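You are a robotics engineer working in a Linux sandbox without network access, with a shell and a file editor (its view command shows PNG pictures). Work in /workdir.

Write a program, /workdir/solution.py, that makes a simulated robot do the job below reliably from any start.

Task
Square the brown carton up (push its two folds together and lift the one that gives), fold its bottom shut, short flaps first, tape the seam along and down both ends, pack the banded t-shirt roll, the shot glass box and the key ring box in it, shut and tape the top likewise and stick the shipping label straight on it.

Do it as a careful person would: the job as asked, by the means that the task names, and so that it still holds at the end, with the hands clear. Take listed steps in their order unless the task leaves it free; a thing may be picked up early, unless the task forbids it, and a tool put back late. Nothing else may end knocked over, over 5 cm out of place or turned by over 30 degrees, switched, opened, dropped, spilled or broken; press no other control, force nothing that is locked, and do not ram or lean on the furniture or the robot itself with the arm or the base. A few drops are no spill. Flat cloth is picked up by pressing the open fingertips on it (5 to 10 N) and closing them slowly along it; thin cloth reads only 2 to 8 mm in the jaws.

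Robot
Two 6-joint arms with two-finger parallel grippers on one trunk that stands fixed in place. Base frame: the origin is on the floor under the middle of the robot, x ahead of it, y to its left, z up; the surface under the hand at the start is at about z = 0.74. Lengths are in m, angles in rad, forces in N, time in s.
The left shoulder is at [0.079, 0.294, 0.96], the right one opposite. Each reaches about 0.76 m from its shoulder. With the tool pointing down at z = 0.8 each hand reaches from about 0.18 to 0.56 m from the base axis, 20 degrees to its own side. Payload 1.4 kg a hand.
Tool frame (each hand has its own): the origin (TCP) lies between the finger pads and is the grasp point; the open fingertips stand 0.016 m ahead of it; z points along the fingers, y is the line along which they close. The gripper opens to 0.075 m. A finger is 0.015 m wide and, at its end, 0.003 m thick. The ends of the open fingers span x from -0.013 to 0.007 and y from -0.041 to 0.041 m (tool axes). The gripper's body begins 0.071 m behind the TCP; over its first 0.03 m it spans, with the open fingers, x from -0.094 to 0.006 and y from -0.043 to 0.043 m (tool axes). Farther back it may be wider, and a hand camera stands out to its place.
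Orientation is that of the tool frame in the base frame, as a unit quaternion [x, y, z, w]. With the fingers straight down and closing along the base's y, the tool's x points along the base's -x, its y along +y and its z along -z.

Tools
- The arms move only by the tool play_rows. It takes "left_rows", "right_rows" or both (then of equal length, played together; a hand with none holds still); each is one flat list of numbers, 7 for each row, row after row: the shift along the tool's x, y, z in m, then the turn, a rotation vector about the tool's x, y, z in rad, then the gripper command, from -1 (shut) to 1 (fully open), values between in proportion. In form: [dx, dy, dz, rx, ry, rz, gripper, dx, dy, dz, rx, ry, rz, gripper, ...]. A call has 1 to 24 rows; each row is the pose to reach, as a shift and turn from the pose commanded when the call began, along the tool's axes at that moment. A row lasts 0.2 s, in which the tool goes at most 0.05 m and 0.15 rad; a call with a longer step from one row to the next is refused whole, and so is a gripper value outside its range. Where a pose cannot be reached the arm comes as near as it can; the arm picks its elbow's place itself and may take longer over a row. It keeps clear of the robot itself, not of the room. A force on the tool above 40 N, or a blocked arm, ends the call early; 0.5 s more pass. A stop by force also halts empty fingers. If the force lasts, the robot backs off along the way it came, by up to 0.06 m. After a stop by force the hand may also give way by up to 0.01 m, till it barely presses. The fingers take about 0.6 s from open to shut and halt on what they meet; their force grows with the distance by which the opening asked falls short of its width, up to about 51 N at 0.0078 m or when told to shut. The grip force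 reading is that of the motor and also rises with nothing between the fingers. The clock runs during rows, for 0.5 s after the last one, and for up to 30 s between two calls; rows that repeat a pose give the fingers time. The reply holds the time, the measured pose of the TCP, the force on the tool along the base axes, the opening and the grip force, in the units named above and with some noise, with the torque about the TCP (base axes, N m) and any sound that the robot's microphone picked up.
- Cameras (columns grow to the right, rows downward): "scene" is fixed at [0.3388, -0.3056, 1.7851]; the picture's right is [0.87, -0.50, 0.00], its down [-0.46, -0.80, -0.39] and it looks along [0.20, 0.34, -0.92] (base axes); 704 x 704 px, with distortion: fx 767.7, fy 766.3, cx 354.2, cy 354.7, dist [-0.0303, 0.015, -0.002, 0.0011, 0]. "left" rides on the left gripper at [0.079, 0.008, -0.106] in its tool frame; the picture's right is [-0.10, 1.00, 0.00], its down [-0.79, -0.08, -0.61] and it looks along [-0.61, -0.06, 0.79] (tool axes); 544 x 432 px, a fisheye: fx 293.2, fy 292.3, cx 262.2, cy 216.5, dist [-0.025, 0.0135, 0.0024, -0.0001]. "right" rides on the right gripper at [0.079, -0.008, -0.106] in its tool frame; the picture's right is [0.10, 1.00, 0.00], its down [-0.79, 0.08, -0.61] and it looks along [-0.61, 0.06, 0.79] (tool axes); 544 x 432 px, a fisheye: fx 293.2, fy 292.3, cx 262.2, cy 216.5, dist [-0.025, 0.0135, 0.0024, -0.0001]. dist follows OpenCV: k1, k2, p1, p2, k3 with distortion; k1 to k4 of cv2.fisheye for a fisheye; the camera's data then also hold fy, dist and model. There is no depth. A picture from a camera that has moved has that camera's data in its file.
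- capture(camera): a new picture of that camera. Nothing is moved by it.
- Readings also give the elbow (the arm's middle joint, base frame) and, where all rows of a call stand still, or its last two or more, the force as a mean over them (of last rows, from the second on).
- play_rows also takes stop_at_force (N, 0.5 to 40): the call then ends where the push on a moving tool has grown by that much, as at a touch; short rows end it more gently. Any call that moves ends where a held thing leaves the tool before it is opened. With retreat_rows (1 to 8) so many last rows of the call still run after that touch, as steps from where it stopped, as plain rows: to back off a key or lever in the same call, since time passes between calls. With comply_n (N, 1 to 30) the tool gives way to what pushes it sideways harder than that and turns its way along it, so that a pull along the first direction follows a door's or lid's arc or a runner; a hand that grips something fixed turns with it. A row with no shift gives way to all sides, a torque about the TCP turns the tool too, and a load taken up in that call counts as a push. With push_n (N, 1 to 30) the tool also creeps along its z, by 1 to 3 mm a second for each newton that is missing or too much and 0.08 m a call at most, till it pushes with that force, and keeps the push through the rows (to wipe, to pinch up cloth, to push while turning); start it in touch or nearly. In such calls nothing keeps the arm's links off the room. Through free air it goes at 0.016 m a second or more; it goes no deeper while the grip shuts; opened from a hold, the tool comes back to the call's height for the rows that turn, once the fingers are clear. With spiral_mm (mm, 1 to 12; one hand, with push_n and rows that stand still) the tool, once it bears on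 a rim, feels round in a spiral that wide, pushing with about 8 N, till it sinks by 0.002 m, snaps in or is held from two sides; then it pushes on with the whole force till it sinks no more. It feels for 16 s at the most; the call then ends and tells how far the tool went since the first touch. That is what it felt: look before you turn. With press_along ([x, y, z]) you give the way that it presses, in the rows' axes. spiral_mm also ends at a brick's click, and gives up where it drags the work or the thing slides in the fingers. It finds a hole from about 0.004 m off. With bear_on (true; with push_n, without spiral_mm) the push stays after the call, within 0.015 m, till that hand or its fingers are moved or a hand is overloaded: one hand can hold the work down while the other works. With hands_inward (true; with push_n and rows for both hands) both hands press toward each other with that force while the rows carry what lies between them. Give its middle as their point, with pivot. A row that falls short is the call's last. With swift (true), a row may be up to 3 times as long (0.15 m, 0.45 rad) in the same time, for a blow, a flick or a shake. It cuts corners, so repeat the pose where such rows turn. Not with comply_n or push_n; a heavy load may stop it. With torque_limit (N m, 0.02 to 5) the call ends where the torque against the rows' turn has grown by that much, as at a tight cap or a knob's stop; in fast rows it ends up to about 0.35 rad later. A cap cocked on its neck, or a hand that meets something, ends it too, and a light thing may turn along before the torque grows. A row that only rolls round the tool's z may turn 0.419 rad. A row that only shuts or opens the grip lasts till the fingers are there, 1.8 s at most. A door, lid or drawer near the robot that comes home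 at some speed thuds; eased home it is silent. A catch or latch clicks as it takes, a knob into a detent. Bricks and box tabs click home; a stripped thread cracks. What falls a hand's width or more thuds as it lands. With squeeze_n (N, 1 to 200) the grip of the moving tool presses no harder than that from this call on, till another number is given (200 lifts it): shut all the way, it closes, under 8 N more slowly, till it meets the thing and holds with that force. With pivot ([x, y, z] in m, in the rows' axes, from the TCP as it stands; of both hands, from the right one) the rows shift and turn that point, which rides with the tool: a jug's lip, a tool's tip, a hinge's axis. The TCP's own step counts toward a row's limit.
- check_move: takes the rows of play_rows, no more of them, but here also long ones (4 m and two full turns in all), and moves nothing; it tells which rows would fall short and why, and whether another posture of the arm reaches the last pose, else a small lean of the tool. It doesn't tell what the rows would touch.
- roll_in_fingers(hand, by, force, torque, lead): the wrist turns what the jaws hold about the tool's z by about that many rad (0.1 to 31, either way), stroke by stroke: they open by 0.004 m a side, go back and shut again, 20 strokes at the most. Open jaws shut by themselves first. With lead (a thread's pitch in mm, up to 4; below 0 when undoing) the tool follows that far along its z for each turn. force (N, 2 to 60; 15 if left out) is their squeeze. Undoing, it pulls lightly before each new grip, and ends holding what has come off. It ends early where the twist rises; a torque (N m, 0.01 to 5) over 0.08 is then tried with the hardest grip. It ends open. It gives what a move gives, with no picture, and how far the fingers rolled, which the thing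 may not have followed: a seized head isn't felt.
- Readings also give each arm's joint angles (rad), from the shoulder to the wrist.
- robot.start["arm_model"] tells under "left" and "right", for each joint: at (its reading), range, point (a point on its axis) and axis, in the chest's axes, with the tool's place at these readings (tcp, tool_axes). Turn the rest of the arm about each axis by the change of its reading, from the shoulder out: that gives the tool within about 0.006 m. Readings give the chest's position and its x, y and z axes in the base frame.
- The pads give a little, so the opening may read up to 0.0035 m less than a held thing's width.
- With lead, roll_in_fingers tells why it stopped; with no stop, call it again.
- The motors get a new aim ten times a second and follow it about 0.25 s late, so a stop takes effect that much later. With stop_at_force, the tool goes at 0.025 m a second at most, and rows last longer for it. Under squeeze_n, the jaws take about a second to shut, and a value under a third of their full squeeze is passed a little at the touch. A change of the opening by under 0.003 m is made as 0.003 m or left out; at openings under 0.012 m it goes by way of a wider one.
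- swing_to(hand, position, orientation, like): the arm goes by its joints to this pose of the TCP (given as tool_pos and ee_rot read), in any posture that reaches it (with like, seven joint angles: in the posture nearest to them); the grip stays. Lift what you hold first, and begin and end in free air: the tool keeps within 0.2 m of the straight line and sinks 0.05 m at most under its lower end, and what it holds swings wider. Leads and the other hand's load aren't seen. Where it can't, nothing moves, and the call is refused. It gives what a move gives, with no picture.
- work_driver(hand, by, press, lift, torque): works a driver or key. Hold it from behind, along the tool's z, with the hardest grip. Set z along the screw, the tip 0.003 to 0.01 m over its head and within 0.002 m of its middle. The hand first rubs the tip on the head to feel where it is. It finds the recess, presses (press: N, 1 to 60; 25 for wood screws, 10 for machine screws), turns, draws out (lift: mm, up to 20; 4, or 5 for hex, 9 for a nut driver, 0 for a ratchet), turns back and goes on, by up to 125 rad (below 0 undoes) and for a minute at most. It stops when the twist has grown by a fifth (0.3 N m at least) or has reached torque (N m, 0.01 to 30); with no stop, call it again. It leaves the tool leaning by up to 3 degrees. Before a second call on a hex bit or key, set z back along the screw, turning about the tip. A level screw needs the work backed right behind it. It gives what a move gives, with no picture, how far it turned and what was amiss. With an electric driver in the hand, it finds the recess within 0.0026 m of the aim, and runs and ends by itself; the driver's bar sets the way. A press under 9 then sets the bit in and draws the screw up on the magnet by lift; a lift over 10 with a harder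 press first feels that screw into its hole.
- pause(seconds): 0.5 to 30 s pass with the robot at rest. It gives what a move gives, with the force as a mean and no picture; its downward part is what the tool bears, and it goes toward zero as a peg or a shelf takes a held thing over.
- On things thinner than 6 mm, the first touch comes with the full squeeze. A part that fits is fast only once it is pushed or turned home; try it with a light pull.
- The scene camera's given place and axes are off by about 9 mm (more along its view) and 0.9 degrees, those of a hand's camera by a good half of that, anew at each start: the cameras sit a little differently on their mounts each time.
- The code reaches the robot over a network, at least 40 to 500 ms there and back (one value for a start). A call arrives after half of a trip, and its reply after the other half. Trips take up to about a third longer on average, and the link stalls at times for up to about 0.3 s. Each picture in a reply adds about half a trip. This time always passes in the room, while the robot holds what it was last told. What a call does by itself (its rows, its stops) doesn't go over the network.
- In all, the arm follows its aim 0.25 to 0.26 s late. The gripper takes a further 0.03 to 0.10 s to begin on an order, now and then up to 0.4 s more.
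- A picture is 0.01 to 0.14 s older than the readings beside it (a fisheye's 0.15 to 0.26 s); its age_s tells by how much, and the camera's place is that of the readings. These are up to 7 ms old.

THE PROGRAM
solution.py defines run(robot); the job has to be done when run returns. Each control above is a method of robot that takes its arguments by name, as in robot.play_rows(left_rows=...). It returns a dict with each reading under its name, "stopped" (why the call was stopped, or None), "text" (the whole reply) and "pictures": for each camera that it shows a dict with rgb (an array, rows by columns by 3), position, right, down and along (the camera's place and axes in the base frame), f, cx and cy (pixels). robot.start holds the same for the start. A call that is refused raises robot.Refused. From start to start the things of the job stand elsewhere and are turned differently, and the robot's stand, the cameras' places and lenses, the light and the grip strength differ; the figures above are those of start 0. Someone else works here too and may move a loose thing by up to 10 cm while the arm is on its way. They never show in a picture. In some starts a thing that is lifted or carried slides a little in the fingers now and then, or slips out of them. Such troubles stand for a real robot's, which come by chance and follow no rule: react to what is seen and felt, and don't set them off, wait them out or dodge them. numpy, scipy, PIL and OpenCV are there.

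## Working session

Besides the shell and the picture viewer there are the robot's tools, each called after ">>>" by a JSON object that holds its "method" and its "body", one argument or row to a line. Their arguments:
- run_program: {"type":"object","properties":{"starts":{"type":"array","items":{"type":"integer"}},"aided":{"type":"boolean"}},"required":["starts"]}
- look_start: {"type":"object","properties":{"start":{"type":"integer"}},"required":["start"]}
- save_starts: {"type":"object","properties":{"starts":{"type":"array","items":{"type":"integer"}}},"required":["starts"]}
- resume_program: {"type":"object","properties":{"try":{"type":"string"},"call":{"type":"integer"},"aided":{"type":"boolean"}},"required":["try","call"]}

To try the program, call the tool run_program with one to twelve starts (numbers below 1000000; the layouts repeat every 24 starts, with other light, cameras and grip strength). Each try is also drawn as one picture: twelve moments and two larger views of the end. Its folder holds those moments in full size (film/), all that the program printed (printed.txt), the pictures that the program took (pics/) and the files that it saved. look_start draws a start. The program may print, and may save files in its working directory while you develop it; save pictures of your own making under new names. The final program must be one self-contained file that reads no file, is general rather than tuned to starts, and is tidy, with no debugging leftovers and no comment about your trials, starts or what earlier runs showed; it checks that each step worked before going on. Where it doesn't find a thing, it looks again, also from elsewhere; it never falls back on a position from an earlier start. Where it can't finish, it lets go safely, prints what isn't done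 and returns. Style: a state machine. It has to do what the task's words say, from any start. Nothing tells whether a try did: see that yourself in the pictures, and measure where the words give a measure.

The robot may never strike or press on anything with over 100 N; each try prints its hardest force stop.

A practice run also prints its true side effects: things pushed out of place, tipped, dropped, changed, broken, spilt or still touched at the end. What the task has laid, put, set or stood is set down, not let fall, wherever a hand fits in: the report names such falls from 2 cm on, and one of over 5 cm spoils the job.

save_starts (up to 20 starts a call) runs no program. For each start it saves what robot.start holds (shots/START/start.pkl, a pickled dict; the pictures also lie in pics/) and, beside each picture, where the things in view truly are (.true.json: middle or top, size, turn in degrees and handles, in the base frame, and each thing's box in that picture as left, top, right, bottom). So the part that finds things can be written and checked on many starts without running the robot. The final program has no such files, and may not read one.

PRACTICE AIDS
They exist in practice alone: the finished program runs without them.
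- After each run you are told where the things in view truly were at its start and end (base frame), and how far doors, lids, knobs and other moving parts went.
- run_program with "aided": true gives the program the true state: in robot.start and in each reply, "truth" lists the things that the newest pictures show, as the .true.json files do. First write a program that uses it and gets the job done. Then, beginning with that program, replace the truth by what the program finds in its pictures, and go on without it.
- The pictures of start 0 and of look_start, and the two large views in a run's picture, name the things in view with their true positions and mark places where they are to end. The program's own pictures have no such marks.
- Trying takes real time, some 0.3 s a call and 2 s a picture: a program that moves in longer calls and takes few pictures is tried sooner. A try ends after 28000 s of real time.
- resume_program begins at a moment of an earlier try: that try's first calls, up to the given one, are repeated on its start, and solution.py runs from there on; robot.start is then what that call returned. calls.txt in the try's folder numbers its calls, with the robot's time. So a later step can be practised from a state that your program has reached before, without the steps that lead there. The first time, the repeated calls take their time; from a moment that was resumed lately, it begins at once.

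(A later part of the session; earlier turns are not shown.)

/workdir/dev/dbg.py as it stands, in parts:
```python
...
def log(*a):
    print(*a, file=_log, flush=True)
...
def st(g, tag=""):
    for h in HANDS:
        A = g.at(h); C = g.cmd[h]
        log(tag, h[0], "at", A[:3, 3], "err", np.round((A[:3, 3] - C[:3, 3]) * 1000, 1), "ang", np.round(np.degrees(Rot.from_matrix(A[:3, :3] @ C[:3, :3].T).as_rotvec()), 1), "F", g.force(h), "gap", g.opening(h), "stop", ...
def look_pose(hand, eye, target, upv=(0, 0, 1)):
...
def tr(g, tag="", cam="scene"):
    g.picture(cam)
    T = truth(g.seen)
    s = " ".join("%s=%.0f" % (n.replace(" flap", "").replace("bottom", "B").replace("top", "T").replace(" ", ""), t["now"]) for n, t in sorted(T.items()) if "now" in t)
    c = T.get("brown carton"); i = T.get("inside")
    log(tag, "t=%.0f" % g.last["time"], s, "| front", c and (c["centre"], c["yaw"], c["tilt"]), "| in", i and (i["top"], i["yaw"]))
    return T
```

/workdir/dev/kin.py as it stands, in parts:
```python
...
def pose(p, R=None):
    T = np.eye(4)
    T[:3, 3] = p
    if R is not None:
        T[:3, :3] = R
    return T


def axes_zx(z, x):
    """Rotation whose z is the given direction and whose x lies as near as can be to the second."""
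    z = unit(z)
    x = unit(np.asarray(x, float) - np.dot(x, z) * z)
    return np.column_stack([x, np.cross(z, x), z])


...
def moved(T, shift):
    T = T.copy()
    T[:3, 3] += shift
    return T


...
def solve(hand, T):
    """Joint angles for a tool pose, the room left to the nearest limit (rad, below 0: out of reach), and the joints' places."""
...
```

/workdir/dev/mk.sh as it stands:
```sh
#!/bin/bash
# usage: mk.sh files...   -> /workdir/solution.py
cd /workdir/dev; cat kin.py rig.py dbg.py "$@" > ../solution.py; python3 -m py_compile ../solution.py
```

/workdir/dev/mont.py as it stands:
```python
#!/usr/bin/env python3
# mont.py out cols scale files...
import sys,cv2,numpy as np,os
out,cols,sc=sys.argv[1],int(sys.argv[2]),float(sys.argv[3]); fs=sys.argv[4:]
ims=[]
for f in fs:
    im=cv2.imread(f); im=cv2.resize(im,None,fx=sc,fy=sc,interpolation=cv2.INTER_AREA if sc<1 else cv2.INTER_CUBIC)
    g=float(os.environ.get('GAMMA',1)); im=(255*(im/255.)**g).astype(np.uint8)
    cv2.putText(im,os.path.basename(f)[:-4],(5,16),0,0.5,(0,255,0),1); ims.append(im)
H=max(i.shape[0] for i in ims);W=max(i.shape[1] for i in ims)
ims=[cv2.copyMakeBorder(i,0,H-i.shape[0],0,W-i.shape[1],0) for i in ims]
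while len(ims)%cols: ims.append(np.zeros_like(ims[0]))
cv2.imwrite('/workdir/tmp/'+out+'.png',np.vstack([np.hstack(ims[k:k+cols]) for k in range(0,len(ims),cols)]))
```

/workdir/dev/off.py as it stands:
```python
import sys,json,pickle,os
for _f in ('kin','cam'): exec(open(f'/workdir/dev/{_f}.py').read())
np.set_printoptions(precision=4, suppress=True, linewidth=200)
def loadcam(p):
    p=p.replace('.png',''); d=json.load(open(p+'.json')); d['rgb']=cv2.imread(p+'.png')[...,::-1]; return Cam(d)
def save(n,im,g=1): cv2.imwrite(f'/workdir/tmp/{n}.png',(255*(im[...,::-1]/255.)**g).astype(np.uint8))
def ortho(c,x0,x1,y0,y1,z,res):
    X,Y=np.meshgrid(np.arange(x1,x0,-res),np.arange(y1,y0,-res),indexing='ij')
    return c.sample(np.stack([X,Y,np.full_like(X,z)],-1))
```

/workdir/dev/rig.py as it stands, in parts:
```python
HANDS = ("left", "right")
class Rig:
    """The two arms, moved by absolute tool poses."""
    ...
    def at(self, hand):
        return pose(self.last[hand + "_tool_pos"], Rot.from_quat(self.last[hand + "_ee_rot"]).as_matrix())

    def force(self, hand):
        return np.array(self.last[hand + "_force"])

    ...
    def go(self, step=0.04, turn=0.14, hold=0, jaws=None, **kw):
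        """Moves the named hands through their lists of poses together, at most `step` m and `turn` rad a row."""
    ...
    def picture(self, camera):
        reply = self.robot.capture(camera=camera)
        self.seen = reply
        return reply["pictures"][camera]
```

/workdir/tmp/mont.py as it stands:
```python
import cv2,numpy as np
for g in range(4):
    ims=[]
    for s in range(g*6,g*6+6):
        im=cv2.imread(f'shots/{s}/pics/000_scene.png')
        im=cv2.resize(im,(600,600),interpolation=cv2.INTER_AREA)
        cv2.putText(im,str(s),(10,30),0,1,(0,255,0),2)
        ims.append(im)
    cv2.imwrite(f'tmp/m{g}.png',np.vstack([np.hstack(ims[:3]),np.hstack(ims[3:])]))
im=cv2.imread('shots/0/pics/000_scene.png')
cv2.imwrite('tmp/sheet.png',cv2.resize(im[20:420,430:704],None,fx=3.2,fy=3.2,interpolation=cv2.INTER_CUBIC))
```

View /workdir/tmp/a.png

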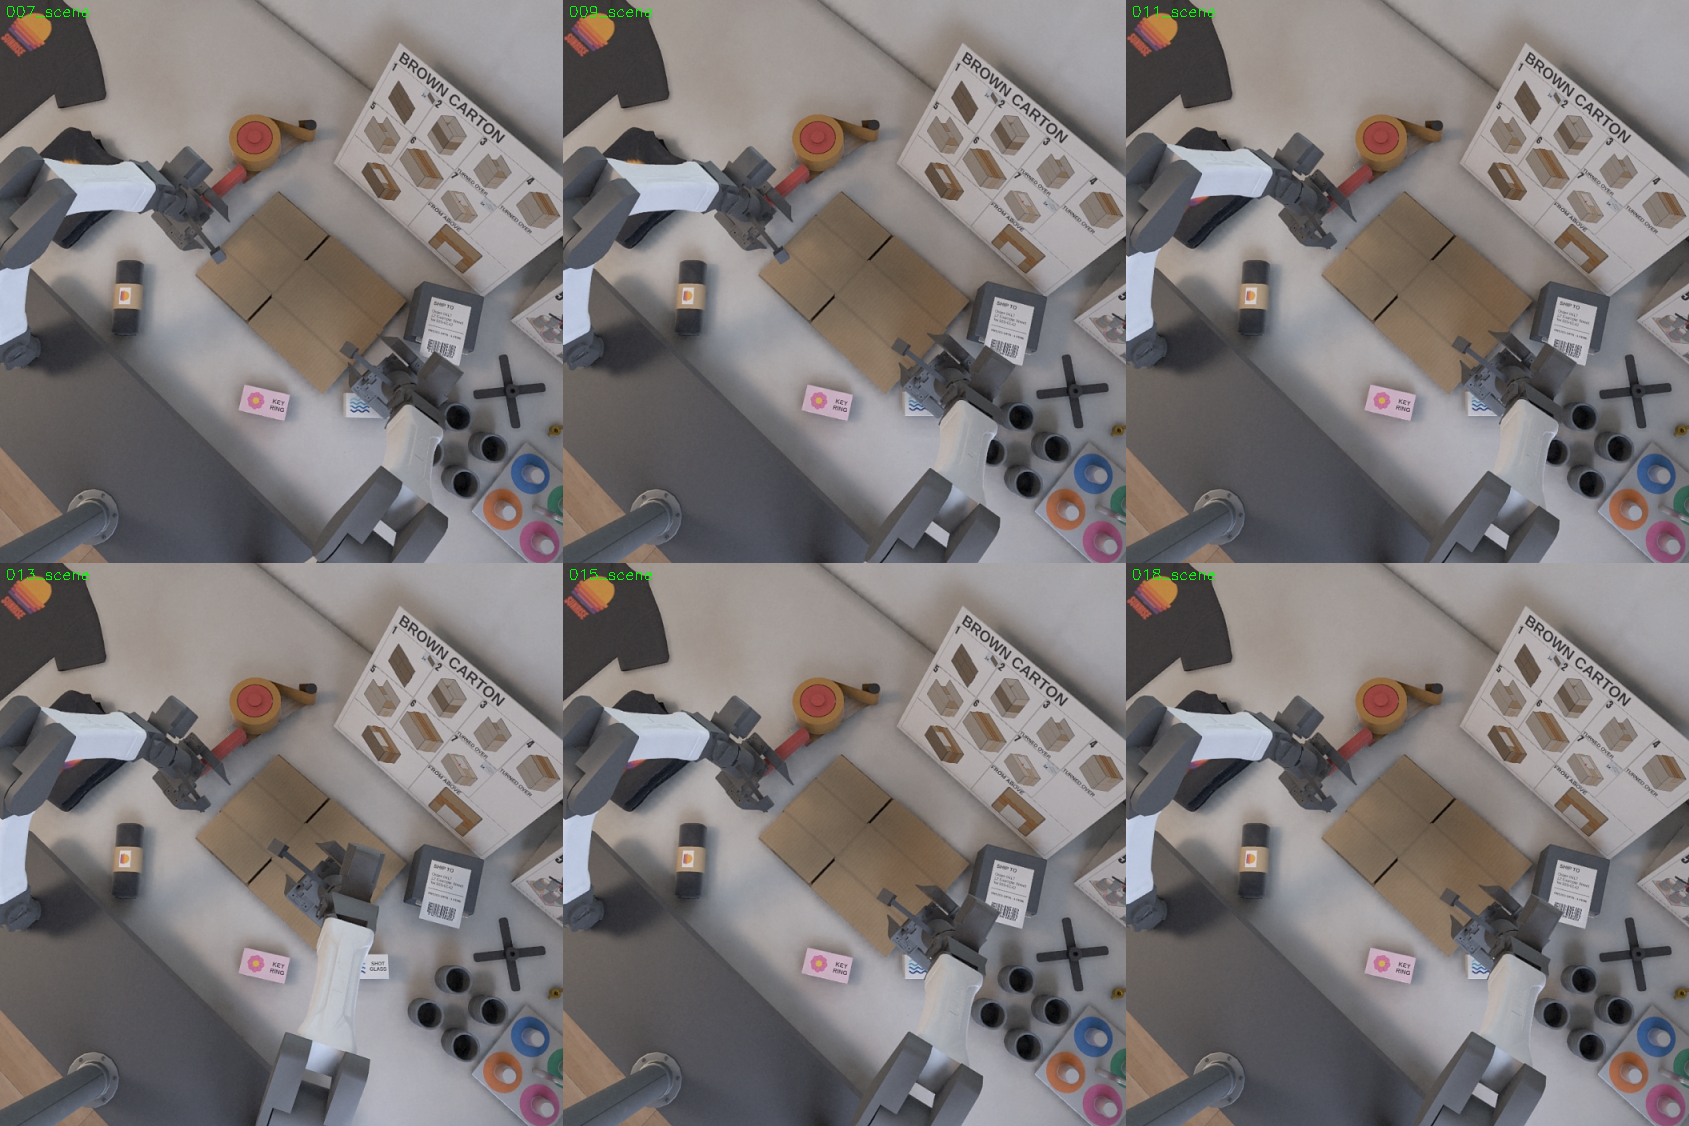

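```bash
cd /workdir; cat >> dev/dbg.py <<'E'
def tip(p, R):
    return pose(np.array(p) - R @ [0, 0, 0.016], R)
def settle(g, n=2, **tg):
    for _ in range(n):
        g.go(**{h: moved(g.cmd[h], np.clip(T[:3, 3] - g.at(h)[:3, 3], -0.01, 0.01) * 0.8) for h, T in tg.items()})
E
sed -i 's/"stop", g.last\["stopped"\])/"stop", (g.last["stopped"] or "")[:90])/' dev/dbg.py
cat > dev/e2.py <<'E'
def run(robot):
    g = Rig(robot)
    X = 0.455; yl = 0.277; yh = 0.069; W = 0.146
    RL = axes_zx([0.1, -0.1, -1], [-1, 0, 0]); RR = axes_zx([0.15, 0.7, -1], [-1, 0, 0])
    L = tip([X - 0.003, yl + 0.025, 0.743], RL); R = tip([X + 0.009, yh - W - 0.025, 0.743], RR)
    log(solve("left", L)[:2], solve("right", R)[:2])
    g.go(left=[moved(L, [0, 0, 0.12]), moved(L, [0, 0, 0.02])], right=[moved(R, [0, 0, 0.12]), moved(R, [0, 0, 0.02])], jaws={"left": 0, "right": 0}); st(g)
    g.go(left=moved(L, [0,0,-0.015]), right=moved(R, [0,0,-0.015]), step=0.01); st(g, "touch")
    L[2, 3] = g.at("left")[2, 3] + 0.001; R[2, 3] = g.at("right")[2, 3] + 0.001
    g.go(left=L, right=R); st(g)
    L = moved(L, [0, -0.026, 0]); R = moved(R, [0, 0.035, 0])
    g.go(left=L, right=R, step=0.005); st(g); tr(g, "push")
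    def arc(a, r=W - 0.012):
        a = np.radians(a)
        return tip([X + 0.009, yh - r * np.cos(a) - 0.004 * np.sin(a), 0.743 + r * np.sin(a)], RR)
    g.go(right=[arc(a) for a in range(2, 21, 2)], step=0.01); st(g); tr(g, "20")
    RL2 = axes_zx([0.1, -0.7, -1], [-1, 0, 0])
    g.go(right=[arc(a, W - 0.012 - 0.0005 * (a - 20)) for a in range(25, 61, 5)], left=[tip([X, yl + 0.002, 0.746], RL2)]); st(g); tr(g, "60")
    g.go(right=[arc(a, 0.114) for a in range(65, 96, 5)]); st(g); tr(g, "95")
    g.go(right=[arc(a, 0.114) for a in range(90, 29, -10)]); st(g); tr(g, "back 30")
    g.last = robot.pause(seconds=5); tr(g, "wait")
E
dev/mk.sh e2.py
```

```text
(no output)
```

>>> {"method": "run_program", "body": {
  "starts": [14],
  "aided": true
}}

```text
start 14: the program ran to its end; ended at 29 s after 15 calls; force stops 0; side effects: none; picture: runs/007_start14/film.png
truly, at the start (base frame, m): banded t-shirt roll middle [0.453, 0.375, 0.76], turned 15.0 degrees; brown carton inside top [0.418, 0.173, 0.818], turned -88.0 degrees; shot glass box middle [0.525, -0.192, 0.762], turned -73.0 degrees; key ring box middle [0.381, -0.274, 0.753], turned 40.0 degrees; shipping label middle [0.641, -0.197, 0.815], turned -86.0 degrees; brown carton left bottom flap middle [0.377, 0.202, 0.748], turned to 0.0 degrees (shut 90.0, open 0.0); brown carton front bottom flap middle [0.374, 0.172, 0.742], turned to 0.0 degrees (shut 90.0, open 0.0); brown carton left wall middle [0.462, 0.205, 0.748], turned to 2.0 degrees (shut 90.0, open 0.0); silicone wrap middle [0.472, -0.398, 0.772], turned -90.0 degrees; silicone wrap middle [0.472, -0.315, 0.772], turned -90.0 degrees; brown carton back bottom flap middle [0.38, 0.022, 0.751], turned to 0.0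 degrees (shut 90.0, open 0.0); brown carton left top flap middle [0.547, 0.208, 0.748], turned to 0.0 degrees (shut 90.0, open 0.0); brown carton front top flap middle [0.552, 0.178, 0.742], turned to 0.0 degrees (shut 90.0, open 0.0); brown carton right bottom flap middle [0.385, -0.008, 0.744], turned to -0.0 degrees (shut 90.0, open 0.0); brown carton back wall middle [0.468, 0.025, 0.751], turned to 178.0 degrees (shut 90.0, open 0.0); silicone wrap middle [0.555, -0.398, 0.772], turned -90.0 degrees
truly, at the end (base frame, m): banded t-shirt roll middle [0.453, 0.375, 0.76], turned 15.0 degrees; brown carton inside top [0.419, 0.169, 0.818], turned -88.0 degrees; shot glass box middle [0.525, -0.193, 0.762], turned -73.0 degrees; key ring box middle [0.381, -0.274, 0.753], turned 40.0 degrees; shipping label middle [0.641, -0.197, 0.815], turned -86.0 degrees; brown carton right wall middle [0.471, -0.009, 0.744], turned to 2.0 degrees (shut 90.0, open 0.0); brown carton back wall middle [0.469, 0.021, 0.751], turned to 178.0 degrees (shut 90.0, open 0.0); brown carton left wall middle [0.462, 0.201, 0.748], turned to 2.0 degrees (shut 90.0, open 0.0); brown carton right bottom flap middle [0.386, -0.013, 0.744], turned to -0.0 degrees (shut 90.0, open 0.0); brown carton left bottom flap middle [0.377, 0.197, 0.748], turned to 0.0 degrees (shut 90.0, open 0.0); brown carton back bottom flap middle [0.381, 0.017, 0.751], turned to 0.0 degrees (shut 90.0, open 0.0); brown carton left top flap middle [0.547, 0.204, 0.748], turned to 0.0 degrees (shut 90.0, open 0.0); brown carton back top flap middle [0.558, 0.025, 0.751], turned to 0.0 degrees (shut 90.0, open 0.0); brown carton front bottom flap middle [0.374, 0.167, 0.742], turned to 0.0 degrees (shut 90.0,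 open 0.0); brown carton front top flap middle [0.552, 0.175, 0.742], turned to 0.0 degrees (shut 90.0, open 0.0); label feeder middle [0.667, -0.195, 0.777], turned -86.0 degrees
truly, parts that move: brown carton left bottom flap turns from 90 (shut) to 0 (open) degrees: 0 at the start, 0 to 0 on the way, 0 at the end; brown carton front bottom flap turns from 90 (shut) to 0 (open) degrees: 0 at the start, 0 to 0 on the way, 0 at the end; brown carton left wall turns from 90 (shut) to 0 (open) degrees: 2 at the start, 2 to 2 on the way, 2 at the end; brown carton back bottom flap turns from 90 (shut) to 0 (open) degrees: 0 at the start, 0 to 0 on the way, 0 at the end; brown carton left top flap turns from 90 (shut) to 0 (open) degrees: 0 at the start, 0 to 0 on the way, 0 at the end; brown carton front top flap turns from 90 (shut) to 0 (open) degrees: 0 at the start, 0 to 0 on the way, 0 at the end; brown carton right bottom flap turns from 90 (shut) to 0 (open) degrees: -0 at the start, -0 to -0 on the way, -0 at the end; brown carton back wall turns from 90 (shut) to 0 (open) degrees: 178 at the start, 178 to 178 on the way, 178 at the end
```

```bash
cd /workdir; R=$(dev/last); cut -c1-250 $R/log.txt; cat $R/printed.txt; cat $R/calls.txt | tr '\n' ';';  GAMMA=0.7 dev/mont.py a 3 0.6 $(ls $R/pics/*scene.png | tail -n +2)
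```

```text
(array([-0.049 ,  0.78  ,  1.6491,  0.6178,  1.4669, -0.0391]), np.float64(0.9181793771229407)) (array([0.2111, 0.8714, 1.6437, 0.3411, 1.011 , 0.3322]), np.float64(0.9760242593123026))
 l at [0.452  0.3073 0.7831] err [1.6 3.7 4.3] ang [ 0.5 -0.2  0.3] F [ 3.1 -0.6  0.9] gap 0.0 stop 
 r at [ 0.4652 -0.113   0.777 ] err [ 3.2 -1.9  1. ] ang [-0.1 -0.3 -0.1] F [ 0.3 -0.4  2.4] gap 0.0 stop 
touch l at [0.4526 0.3059 0.7545] err [ 2.2  2.3 10.7] ang [ 0.5 -0.4  0.1] F [-1.  -0.4  7. ] gap 0.0 stop 
touch r at [ 0.4695 -0.1077  0.7574] err [ 7.5  3.4 16.4] ang [ 1.6 -1.6  0.4] F [-5.1 -0.5  6.6] gap 0.0 stop 
 l at [0.4518 0.3059 0.7556] err [1.4 2.3 0.1] ang [ 0.5 -0.2  0.1] F [ 0.9 -0.3 -2.6] gap 0.0 stop 
 r at [ 0.4663 -0.1085  0.7595] err [4.3 2.6 1.1] ang [ 1.5 -0.8  0.2] F [ 5.3  1.3 -1.9] gap 0.0 stop 
 l at [0.451  0.2888 0.7549] err [ 0.6 11.2 -0.6] ang [ 1.9 -0.   0.3] F [3.2 3.2 0.4] gap 0.0 stop 
 r at [ 0.4603 -0.0802  0.7593] err [-1.7 -4.1  0.9] ang [-0.2  0.1 -0.1] F [ 2.7 -0.9 -2.1] gap 0.0 stop 
push t=9 backB=0 backT=0 backwall=178 frontB=0 frontT=0 leftB=0 leftT=0 leftwall=2 rightB=-0 rightT=-0 rightwall=2 | front None | in ([0.419, 0.181, 0.818], -88.0)
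 l at [0.451  0.2845 0.7549] err [ 0.6  6.9 -0.6] ang [ 1.5 -0.1 -0.1] F [ 1.   1.2 -0.1] gap 0.0 stop 
 r at [ 0.4616 -0.0715  0.7961] err [-0.4 -4.1 -5.7] ang [-0.7  0.1 -0.2] F [-0.8 -0.4 -1. ] gap 0.0 stop 
20 t=12 backB=0 backT=0 backwall=178 frontB=0 frontT=0 leftB=0 leftT=0 leftwall=2 rightB=-0 rightT=-0 rightwall=2 | front None | in ([0.419, 0.177, 0.818], -88.0)
 l at [0.4531 0.2874 0.7609] err [-0.6 -0.7  1.8] ang [ 0.3 -0.   0.2] F [-1.8 -1.1  1. ] gap 0.0 stop 
 r at [ 0.4614 -0.0003  0.8568] err [-0.6  0.3  2.1] ang [ 0.4 -0.3  0.1] F [-3.6 -2.7 -0.1] gap 0.0 stop 
60 t=16 backB=0 backT=0 backwall=178 frontB=0 frontT=0 leftB=0 leftT=0 leftwall=2 rightB=-0 rightT=-0 rightwall=2 | front None | in ([0.419, 0.169, 0.818], -88.0)
 l at [0.4531 0.2874 0.7609] err [-0.6 -0.7  1.8] ang [ 0.3 -0.   0.2] F [-1.5 -1.6  1. ] gap 0.0 stop 
 r at [0.4607 0.0646 0.8715] err [-1.3 -1.2  1.9] ang [ 0.3 -0.2  0.1] F [-5.3 -3.8 -0.6] gap 0.0 stop 
95 t=19 backB=0 backT=0 backwall=178 frontB=0 frontT=0 leftB=0 leftT=0 leftwall=2 rightB=-0 rightT=-0 rightwall=2 | front None | in ([0.419, 0.169, 0.818], -88.0)
 l at [0.4532 0.2875 0.7609] err [-0.5 -0.6  1.8] ang [ 0.3 -0.   0.2] F [-2.  -0.4  0.9] gap 0.0 stop 
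 r at [ 0.4634 -0.0402  0.8154] err [1.4 0.6 2.4] ang [-0.  -0.5 -0.2] F [0.4 0.7 1.3] gap 0.0 stop 
back 30 t=22 backB=0 backT=0 backwall=178 frontB=0 frontT=0 leftB=0 leftT=0 leftwall=2 rightB=-0 rightT=-0 rightwall=2 | front None | in ([0.419, 0.169, 0.818], -88.0)
wait t=28 backB=0 backT=0 backwall=178 frontB=0 frontT=0 leftB=0 leftT=0 leftwall=2 rightB=-0 rightT=-0 rightwall=2 | front None | in ([0.419, 0.169, 0.818], -88.0)
1 3.4 s play_rows;2 5.1 s play_rows;3 6.2 s play_rows;4 8.6 s play_rows;5 9.0 s capture;6 12.2 s play_rows;7 12.6 s capture;8 15.9 s play_rows;9 16.4 s capture;10 18.9 s play_rows;11 19.4 s capture;12 21.9 s play_rows;13 22.4 s capture;14 28.5 s pause;15 29.0 s capture;
```

View /workdir/tmp/a.png

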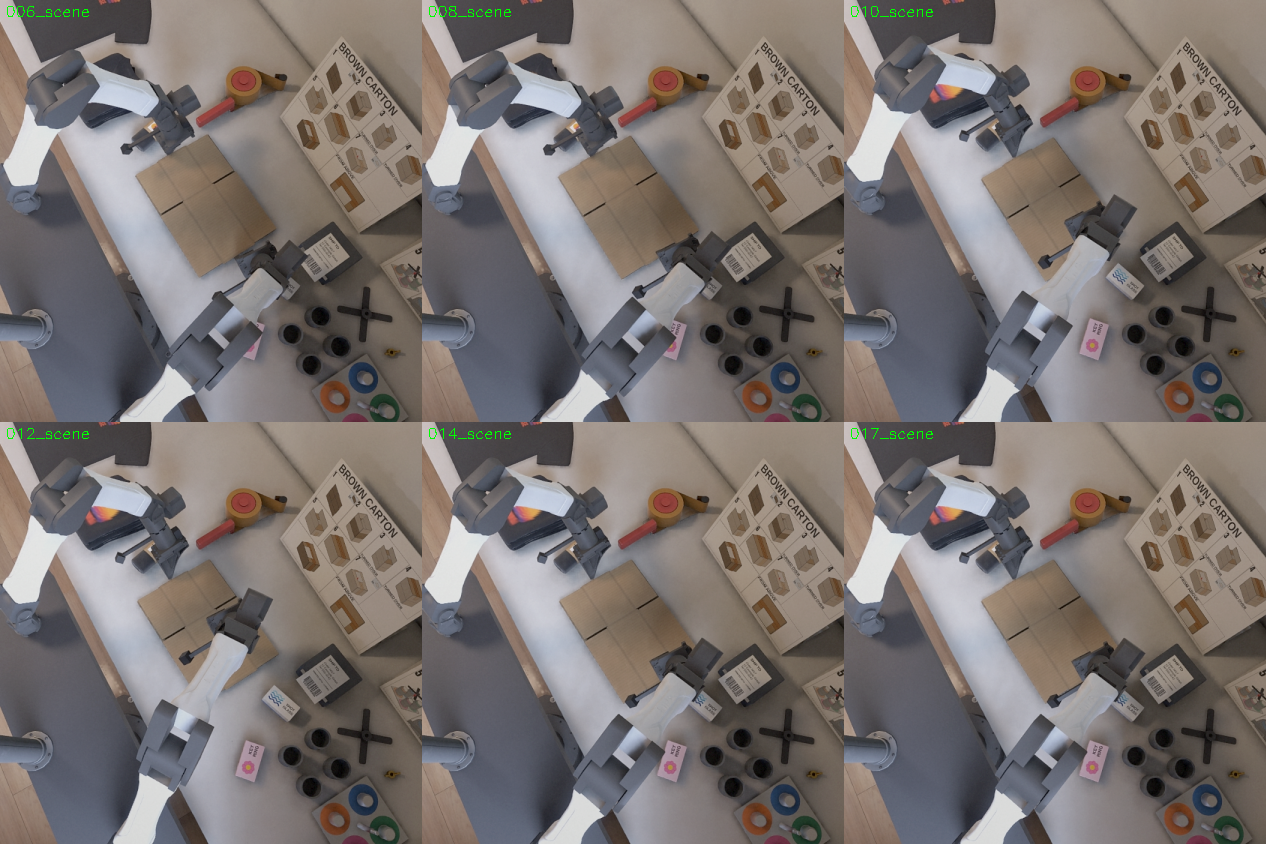

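```bash
cd /workdir; cat >> dev/dbg.py <<'E'
def wall_angle(T):
    for n in ("left wall", "right wall"):
        if n in T: return T[n]["now"]
    if "back wall" in T: return 180 - T["back wall"]["now"]
    return -1
def s1(g, tag=""):
    log(tag, " | ".join("%s %s e%s F%s" % (h[0], np.round(g.at(h)[:3, 3], 3), np.round((g.at(h)[:3, 3] - g.cmd[h][:3, 3]) * 1000).astype(int), np.round(g.force(h)).astype(int)) for h in HANDS), (g.last["stopped"] or "")[:80])
E
cat > dev/e2.py <<'E'
def run(robot):
    g = Rig(robot)
    X = 0.455; yl = 0.277; yh = 0.069; W = 0.146
    RL = axes_zx([0.1, -0.1, -1], [-1, 0, 0]); RR = axes_zx([0.15, 0.9, -1], [-1, 0, 0])
    L = tip([X - 0.003, yl + 0.025, 0.739], RL); R = tip([X + 0.009, yh - W - 0.025, 0.744], RR)
    g.go(left=[moved(L, [0, 0, 0.12]), moved(L, [0, 0, 0.02])], right=[moved(R, [0, 0, 0.12]), moved(R, [0, 0, 0.02])], jaws={"left": 0, "right": 0})
    for ov in (0.012, 0.025, 0.04):
        g.go(left=L, right=R, step=0.01); s1(g)
        L1 = moved(L, [0, -0.025 - ov, 0]); R1 = moved(R, [0, 0.025 + ov, 0])
        g.go(left=L1, right=R1, step=0.005); s1(g, "push"); g.picture("right")
        g.go(right=moved(R1, [0, 0.004, 0.03]), step=0.004); s1(g, "lift"); T = tr(g, "lift %.3f" % ov); g.picture("right")
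        if wall_angle(T) > 5: break
        g.go(left=moved(L, [0, 0, 0.03]), right=moved(R, [0, 0, 0.03]))
    def arc(a, r=W - 0.012):
        a = np.radians(a)
        return tip([X + 0.009, yh - r * np.cos(a) - 0.004 * np.sin(a), 0.743 + r * np.sin(a)], RR)
    g.go(right=[arc(a, W - ov) for a in range(18, 31, 2)], step=0.01); s1(g); tr(g, "30")
    RL2 = axes_zx([0.1, -0.7, -1], [-1, 0, 0])
    g.go(right=[arc(a, 0.114) for a in range(35, 61, 5)], left=[tip([X, yl - 0.002, 0.746], RL2)]); s1(g); tr(g, "60")
    g.go(right=[arc(a, 0.114) for a in range(65, 96, 5)]); s1(g); tr(g, "95")
    g.go(right=[arc(a, 0.114) for a in range(90, 29, -10)]); s1(g); tr(g, "back 30")
    g.last = robot.pause(seconds=5); tr(g, "wait")
E
dev/mk.sh e2.py
```

```text
(no output)
```

>>> {"method": "run_program", "body": {
  "starts": [14],
  "aided": true
}}

```text
start 14: the program ran to its end; ended at 55 s after 32 calls; force stops 0; side effects: carton left is still touched; picture: runs/008_start14/film.png
truly, at the start (base frame, m): banded t-shirt roll middle [0.453, 0.375, 0.76], turned 15.0 degrees; brown carton inside top [0.418, 0.173, 0.818], turned -88.0 degrees; shot glass box middle [0.525, -0.192, 0.762], turned -73.0 degrees; key ring box middle [0.381, -0.274, 0.753], turned 40.0 degrees; shipping label middle [0.641, -0.197, 0.815], turned -86.0 degrees; brown carton left bottom flap middle [0.377, 0.202, 0.748], turned to 0.0 degrees (shut 90.0, open 0.0); brown carton front bottom flap middle [0.374, 0.172, 0.742], turned to 0.0 degrees (shut 90.0, open 0.0); brown carton left wall middle [0.462, 0.205, 0.748], turned to 2.0 degrees (shut 90.0, open 0.0); silicone wrap middle [0.472, -0.398, 0.772], turned -90.0 degrees; silicone wrap middle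 [0.472, -0.315, 0.772], turned -90.0 degrees; brown carton back bottom flap middle [0.38, 0.022, 0.751], turned to 0.0 degrees (shut 90.0, open 0.0); brown carton left top flap middle [0.547, 0.208, 0.748], turned to 0.0 degrees (shut 90.0, open 0.0); brown carton front top flap middle [0.552, 0.178, 0.742], turned to 0.0 degrees (shut 90.0, open 0.0); brown carton right bottom flap middle [0.385, -0.008, 0.744], turned to -0.0 degrees (shut 90.0, open 0.0); brown carton back wall middle [0.468, 0.025, 0.751], turned to 178.0 degrees (shut 90.0, open 0.0); silicone wrap middle [0.555, -0.398, 0.772], turned -90.0 degrees
truly, at the end (base frame, m): banded t-shirt roll middle [0.453, 0.375, 0.76], turned 15.0 degrees; brown carton inside top [0.408, 0.175, 0.818], turned -88.0 degrees; shot glass box middle [0.529, -0.191, 0.762], turned -76.0 degrees; key ring box middle [0.381, -0.274, 0.753], turned 40.0 degrees; shipping label middle [0.641, -0.197, 0.815], turned -86.0 degrees; brown carton right wall middle [0.46, -0.004, 0.744], turned to 2.0 degrees (shut 90.0, open 0.0); brown carton left wall middle [0.451, 0.206, 0.748], turned to 2.0 degrees (shut 90.0, open 0.0); brown carton back wall middle [0.458, 0.027, 0.751], turned to 178.0 degrees (shut 90.0, open 0.0); brown carton left top flap middle [0.536, 0.21, 0.748], turned to 0.0 degrees (shut 90.0, open 0.0); brown carton right top flap middle [0.544, 0.0, 0.744], turned to 0.0 degrees (shut 90.0, open 0.0); brown carton right bottom flap middle [0.375, -0.007, 0.744], turned to -0.0 degrees (shut 90.0, open 0.0); brown carton left bottom flap middle [0.366, 0.203, 0.748], turned to 0.0 degrees (shut 90.0, open 0.0); brown carton back top flap middle [0.547, 0.03, 0.751], turned to 0.1 degrees (shut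 90.0, open 0.0); brown carton back bottom flap middle [0.37, 0.023, 0.751], turned to 0.1 degrees (shut 90.0, open 0.0); brown carton front top flap middle [0.541, 0.18, 0.742], turned to 0.1 degrees (shut 90.0, open 0.0); brown carton front bottom flap middle [0.364, 0.173, 0.742], turned to 0.0 degrees (shut 90.0, open 0.0)
truly, parts that move: brown carton left bottom flap turns from 90 (shut) to 0 (open) degrees: 0 at the start, 0 to 0 on the way, 0 at the end; brown carton front bottom flap turns from 90 (shut) to 0 (open) degrees: 0 at the start, 0 to 0 on the way, 0 at the end; brown carton left wall turns from 90 (shut) to 0 (open) degrees: 2 at the start, 2 to 2 on the way, 2 at the end; brown carton back bottom flap turns from 90 (shut) to 0 (open) degrees: 0 at the start, 0 to 0.1 on the way, 0.1 at the end; brown carton left top flap turns from 90 (shut) to 0 (open) degrees: 0 at the start, 0 to 0 on the way, 0 at the end; brown carton front top flap turns from 90 (shut) to 0 (open) degrees: 0 at the start, 0 to 0.1 on the way, 0.1 at the end; brown carton right bottom flap turns from 90 (shut) to 0 (open) degrees: -0 at the start, -0.1 to -0 on the way, -0 at the end; brown carton back wall turns from 90 (shut) to 0 (open) degrees: 178 at the start, 178 to 178 on the way, 178 at the end
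```

```bash
cd /workdir; R=$(dev/last); cut -c1-250 $R/log.txt; cat $R/printed.txt; cat $R/calls.txt | tr '\n' ';';  GAMMA=0.7 dev/mont.py a 4 0.6 $(ls $R/pics/*.png | tail -n +4)
```

```text
 l [0.452 0.307 0.758] e[2 3 3] F[-1 -1  2] | r [ 0.466 -0.113  0.765] e[4 0 9] F[-6  0  5] 
push l [0.451 0.281 0.756] e[ 1 14  1] F[1 3 2] | r [ 0.465 -0.088  0.756] e[  3 -12   0] F[-2 -3  2] 
lift l [0.451 0.281 0.756] e[ 1 14  1] F[2 4 1] | r [ 0.463 -0.087  0.773] e[  1 -15 -13] F[-1 -4 -2] 
lift 0.012 t=10 backB=0 backT=0 backwall=178 frontB=0 frontT=0 leftB=0 leftT=0 leftwall=2 rightB=-0 rightT=-0 rightwall=2 | front None | in ([0.418, 0.177, 0.823], -88.0)
 l [0.45  0.305 0.758] e[0 1 3] F[ 0 -1  1] | r [ 0.464 -0.111  0.765] e[1 1 9] F[-2 -1  3] 
push l [0.449 0.28  0.756] e[-1 27  1] F[-2  6  1] | r [ 0.469 -0.085  0.755] e[  6 -22  -1] F[-3 -8  4] 
lift l [0.449 0.28  0.756] e[-1 27  2] F[-2  7  0] | r [ 0.467 -0.084  0.772] e[  4 -25 -14] F[ 1 -7 -2] 
lift 0.025 t=21 backB=0 backT=0 backwall=178 frontB=0 frontT=0 leftB=0 leftT=0 leftwall=2 rightB=-0 rightT=-0 rightwall=2 | front None | in ([0.416, 0.177, 0.823], -87.0)
 l [0.451 0.306 0.758] e[1 2 4] F[ 5 -1 -1] | r [ 0.466 -0.112  0.765] e[3 1 9] F[-4  0  6] 
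push l [0.451 0.28  0.757] e[ 0 41  2] F[-2 10  2] | r [ 0.469 -0.082  0.755] e[  7 -35  -1] F[ -3 -13   7] 
lift l [0.451 0.28  0.757] e[ 0 42  2] F[-3  9  2] | r [ 0.469 -0.082  0.762] e[  7 -38 -23] F[ -1 -10  -1] 
lift 0.040 t=32 backB=0 backT=0 backwall=178 frontB=0 frontT=0 leftB=0 leftT=0 leftwall=2 rightB=-0 rightwall=2 | front None | in ([0.414, 0.176, 0.82], -87.0)
 l [0.449 0.307 0.782] e[-1  3 -3] F[ 0 -1 -1] | r [ 0.46  -0.038  0.804] e[-2 -2 -4] F[ 4  1 -2] 
30 t=38 backB=0 backT=0 backwall=178 frontB=0 frontT=0 leftB=0 leftT=0 leftwall=2 rightB=-0 rightwall=2 | front None | in ([0.408, 0.175, 0.819], -88.0)
 l [0.456 0.285 0.763] e[2 1 4] F[-2 -1  1] | r [ 0.461 -0.003  0.849] e[-1 -1 -5] F[ 2  1 -2] 
60 t=41 backB=0 backT=0 backwall=178 frontB=0 frontT=0 leftB=0 leftT=0 leftwall=2 rightB=-0 rightwall=2 | front None | in ([0.408, 0.175, 0.818], -88.0)
 l [0.456 0.285 0.763] e[2 1 4] F[-1 -1  2] | r [0.462 0.063 0.871] e[ 0 -1  3] F[-4 -2  0] 
95 t=44 backB=0 backT=0 backwall=178 frontB=0 frontT=0 leftB=0 leftT=0 leftwall=2 rightB=-0 rightwall=2 | front None | in ([0.408, 0.175, 0.818], -88.0)
 l [0.456 0.285 0.763] e[2 1 4] F[-2  0  2] | r [ 0.463 -0.042  0.815] e[1 0 3] F[-1  0  1] 
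back 30 t=47 backB=0 backT=0 backwall=178 frontB=0 frontT=0 leftB=0 leftT=0 leftwall=2 rightB=-0 rightwall=2 | front None | in ([0.408, 0.175, 0.818], -88.0)
wait t=54 backB=0 backT=0 backwall=178 frontB=0 frontT=0 leftB=0 leftT=0 leftwall=2 rightB=-0 rightwall=2 | front None | in ([0.408, 0.175, 0.818], -88.0)
1 3.4 s play_rows;2 4.7 s play_rows;3 7.2 s play_rows;4 7.7 s capture;5 10.4 s play_rows;6 10.8 s capture;7 11.5 s capture;8 13.0 s play_rows;9 14.6 s play_rows;10 17.5 s play_rows;11 17.9 s capture;12 20.7 s play_rows;13 21.1 s capture;14 21.8 s capture;15 23.3 s play_rows;16 24.9 s play_rows;17 28.4 s play_rows;18 28.8 s capture;19 31.6 s play_rows;20 32.1 s capture;21 32.7 s capture;22 34.3 s play_rows;23 37.8 s play_rows;24 38.2 s capture;25 41.2 s play_rows;26 41.6 s capture;27 44.2 s play_rows;28 44.6 s capture;29 47.1 s play_rows;30 47.6 s capture;31 53.7 s pause;32 54.1 s capture;
```

View /workdir/tmp/a.png

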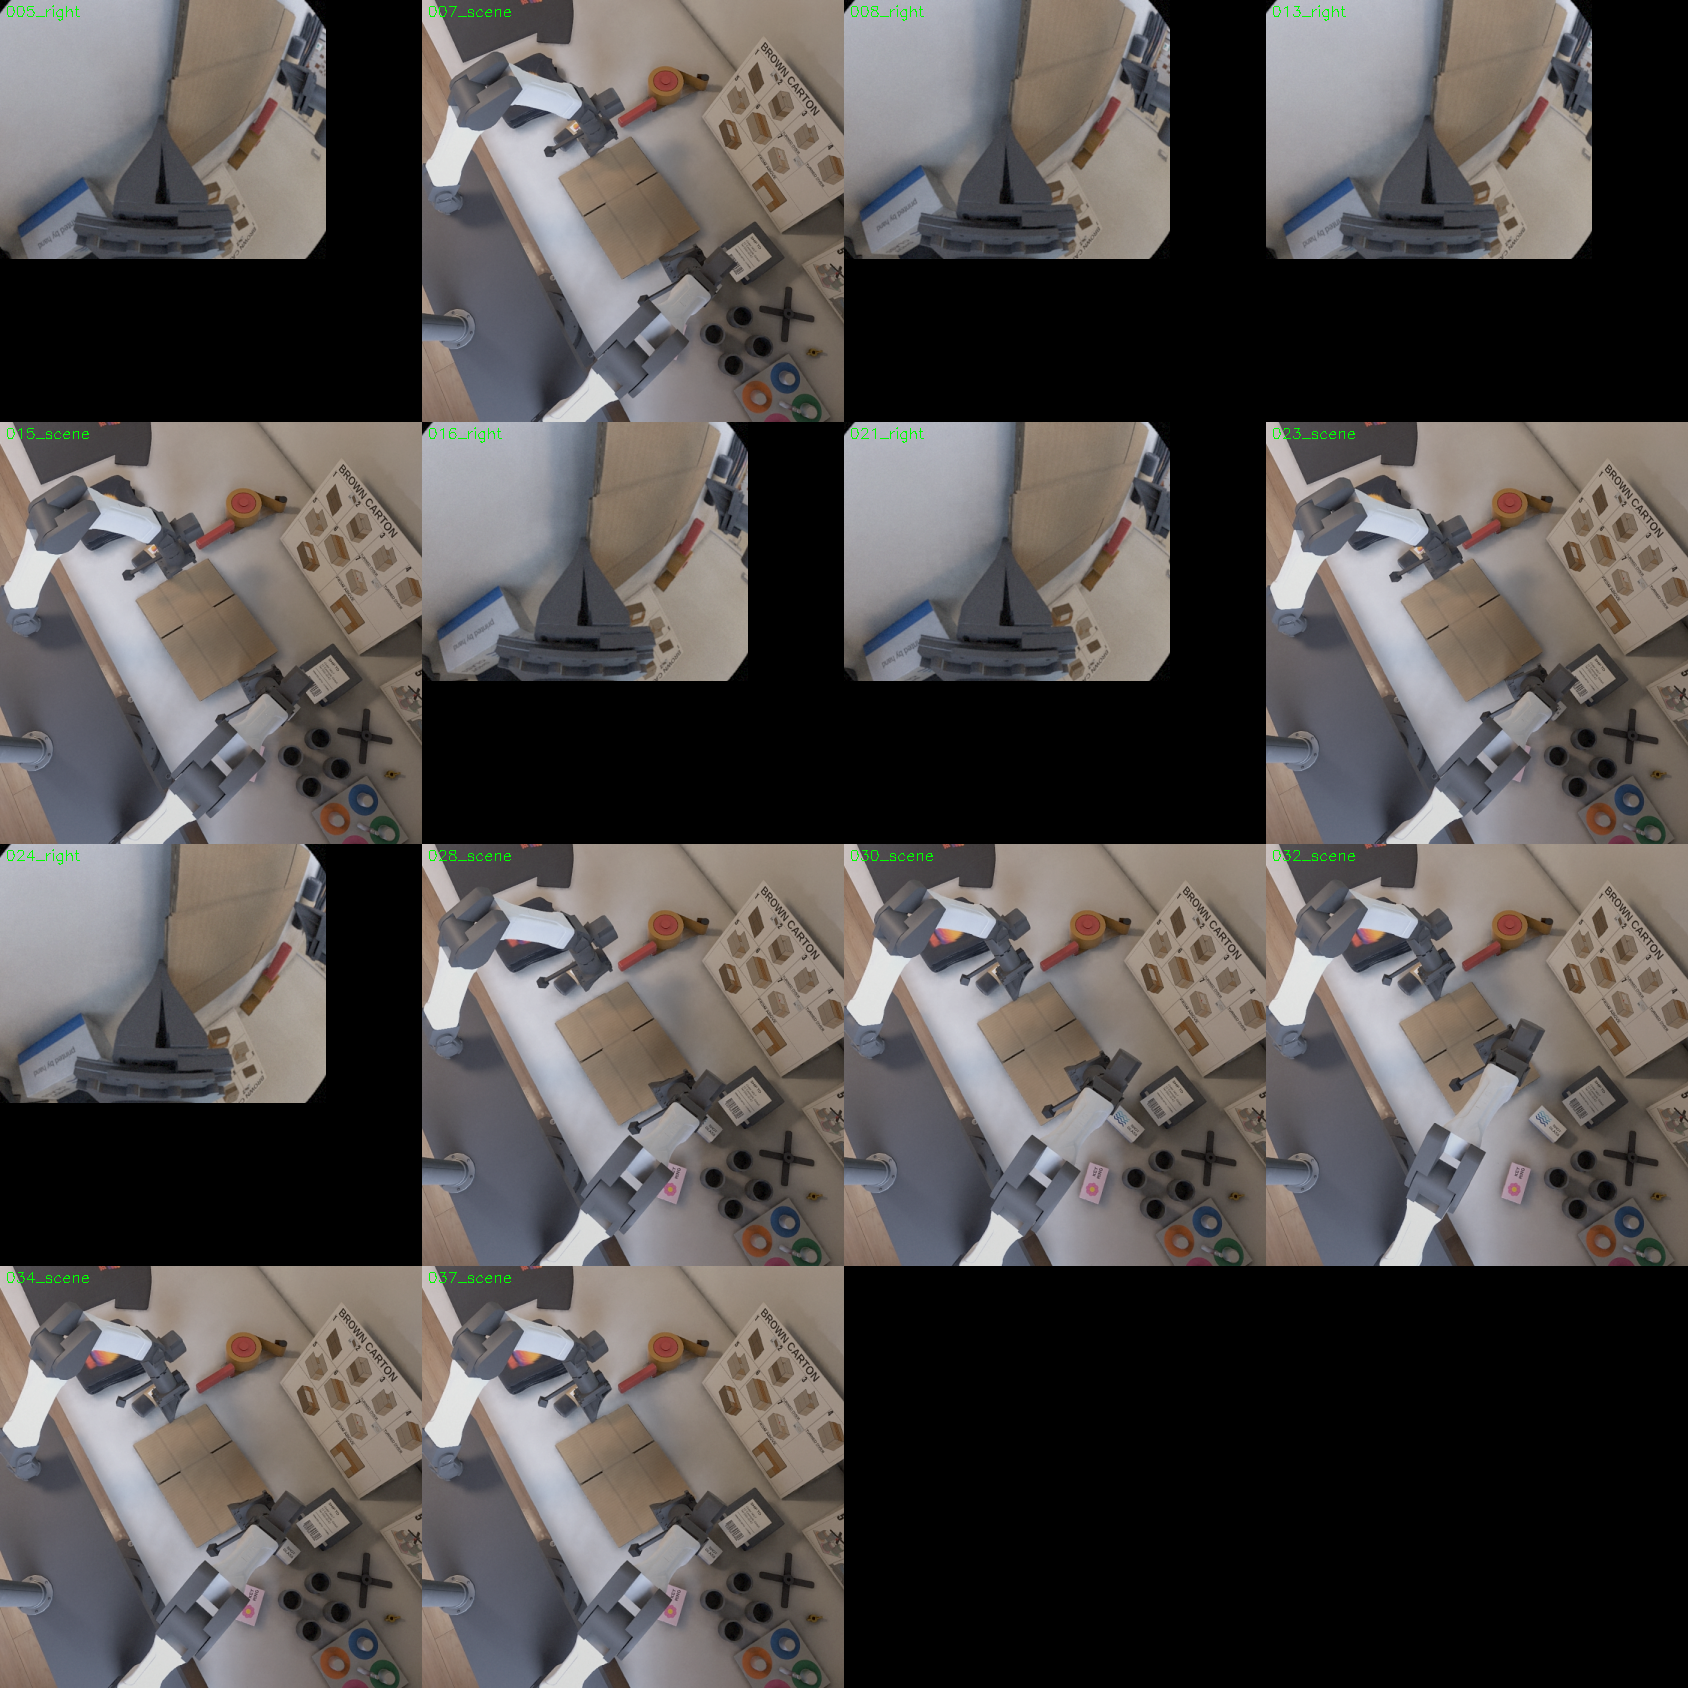

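```bash
cd /workdir
cat > dev/e2.py <<'E'
def run(robot):
    g = Rig(robot)
    X = 0.457; yl = 0.277; yh = 0.069; W = 0.146
    RL = axes_zx([0.1, -0.45, -1], [-1, 0, 0]); RR = axes_zx([0.15, 0.9, -1], [-1, 0, 0])
    L = tip([X - 0.003, yl + 0.025, 0.739], RL); R = tip([X + 0.006, yh - W - 0.025, 0.744], RR)
    g.go(left=[moved(L, [0, 0, 0.12]), moved(L, [0, 0, 0.02])], right=[moved(R, [0, 0, 0.12]), moved(R, [0, 0, 0.02])], jaws={"left": 0, "right": 0})
    g.go(left=L, right=R, step=0.01); s1(g)
    g.go(left=moved(L, [0, -0.037, 0]), right=moved(R, [0, 0.037, 0]), step=0.005)
    for ov in (0.025, 0.04, 0.05, 0.06, 0.07, 0.08, 0.09, 0.10):
        L1 = moved(L, [0, -0.025 - ov, 0]); R1 = moved(R, [0, 0.025 + ov, 0.01 + 0.35 * ov])
        g.go(left=L1, right=R1, step=0.005); s1(g, "push")
        T = tr(g, "ov %.3f" % ov)
        if wall_angle(T) > 5 or g.last["stopped"]: break
    g.picture("right"); g.picture("left")
E
dev/mk.sh e2.py
```

```text
(no output)
```

>>> {"method": "run_program", "body": {
  "starts": [14],
  "aided": true
}}

```text
start 14: the program ran to its end; ended at 27 s after 21 calls; force stops 0; side effects: carton right is still touched; carton left is still touched; picture: runs/009_start14/film.png
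truly, at the start (base frame, m): banded t-shirt roll middle [0.453, 0.375, 0.76], turned 15.0 degrees; brown carton inside top [0.418, 0.173, 0.818], turned -88.0 degrees; shot glass box middle [0.525, -0.192, 0.762], turned -73.0 degrees; key ring box middle [0.381, -0.274, 0.753], turned 40.0 degrees; shipping label middle [0.641, -0.197, 0.815], turned -86.0 degrees; brown carton left bottom flap middle [0.377, 0.202, 0.748], turned to 0.0 degrees (shut 90.0, open 0.0); brown carton front bottom flap middle [0.374, 0.172, 0.742], turned to 0.0 degrees (shut 90.0, open 0.0); brown carton left wall middle [0.462, 0.205, 0.748], turned to 2.0 degrees (shut 90.0, open 0.0); silicone wrap middle [0.472, -0.398, 0.772], turned -90.0 degrees; silicone wrap middle [0.472, -0.315, 0.772], turned -90.0 degrees; brown carton back bottom flap middle [0.38, 0.022, 0.751], turned to 0.0 degrees (shut 90.0, open 0.0); brown carton left top flap middle [0.547, 0.208, 0.748], turned to 0.0 degrees (shut 90.0, open 0.0); brown carton front top flap middle [0.552, 0.178, 0.742], turned to 0.0 degrees (shut 90.0, open 0.0); brown carton right bottom flap middle [0.385, -0.008, 0.744], turned to -0.0 degrees (shut 90.0, open 0.0); brown carton back wall middle [0.468, 0.025, 0.751], turned to 178.0 degrees (shut 90.0, open 0.0); silicone wrap middle [0.555, -0.398, 0.772], turned -90.0 degrees
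truly, at the end (base frame, m): brown carton middle [0.469, 0.179, 0.742], turned -86.0 degrees; banded t-shirt roll middle [0.453, 0.375, 0.76], turned 15.0 degrees; brown carton inside top [0.424, 0.175, 0.818], turned -86.0 degrees; shot glass box middle [0.526, -0.192, 0.762], turned -74.0 degrees; key ring box middle [0.381, -0.274, 0.753], turned 40.0 degrees; shipping label middle [0.641, -0.197, 0.815], turned -86.0 degrees; brown carton left wall middle [0.466, 0.209, 0.748], turned to 2.0 degrees (shut 90.0, open 0.0); brown carton right wall middle [0.483, -0.001, 0.744], turned to 2.0 degrees (shut 90.0, open 0.0); brown carton right bottom flap middle [0.398, -0.008, 0.744], turned to -0.0 degrees (shut 90.0, open 0.0); brown carton left bottom flap middle [0.382, 0.202, 0.748], turned to 0.0 degrees (shut 90.0, open 0.0); brown carton back wall middle [0.48, 0.029, 0.751], turned to 178.0 degrees (shut 90.0, open 0.0); brown carton left top flap middle [0.551, 0.215, 0.748], turned to 0.0 degrees (shut 90.0, open 0.0); brown carton back bottom flap middle [0.392, 0.022, 0.751], turned to 0.0 degrees (shut 90.0, open 0.0); brown carton front bottom flap middle [0.38, 0.172, 0.742], turned to 0.0 degrees (shut 90.0, open 0.0); brown carton front top flap middle [0.557, 0.185, 0.742], turned to 0.0 degrees (shut 90.0, open 0.0); brown carton back top flap middle [0.569, 0.036, 0.751], turned to 0.0 degrees (shut 90.0, open 0.0)
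truly, parts that move: brown carton left bottom flap turns from 90 (shut) to 0 (open) degrees: 0 at the start, 0 to 0 on the way, 0 at the end; brown carton front bottom flap turns from 90 (shut) to 0 (open) degrees: 0 at the start, 0 to 0 on the way, 0 at the end; brown carton left wall turns from 90 (shut) to 0 (open) degrees: 2 at the start, 2 to 2 on the way, 2 at the end; brown carton back bottom flap turns from 90 (shut) to 0 (open) degrees: 0 at the start, 0 to 0 on the way, 0 at the end; brown carton left top flap turns from 90 (shut) to 0 (open) degrees: 0 at the start, 0 to 0 on the way, 0 at the end; brown carton front top flap turns from 90 (shut) to 0 (open) degrees: 0 at the start, 0 to 0 on the way, 0 at the end; brown carton right bottom flap turns from 90 (shut) to 0 (open) degrees: -0 at the start, -0 to -0 on the way, -0 at the end; brown carton back wall turns from 90 (shut) to 0 (open) degrees: 178 at the start, 178 to 178 on the way, 178 at the end
```

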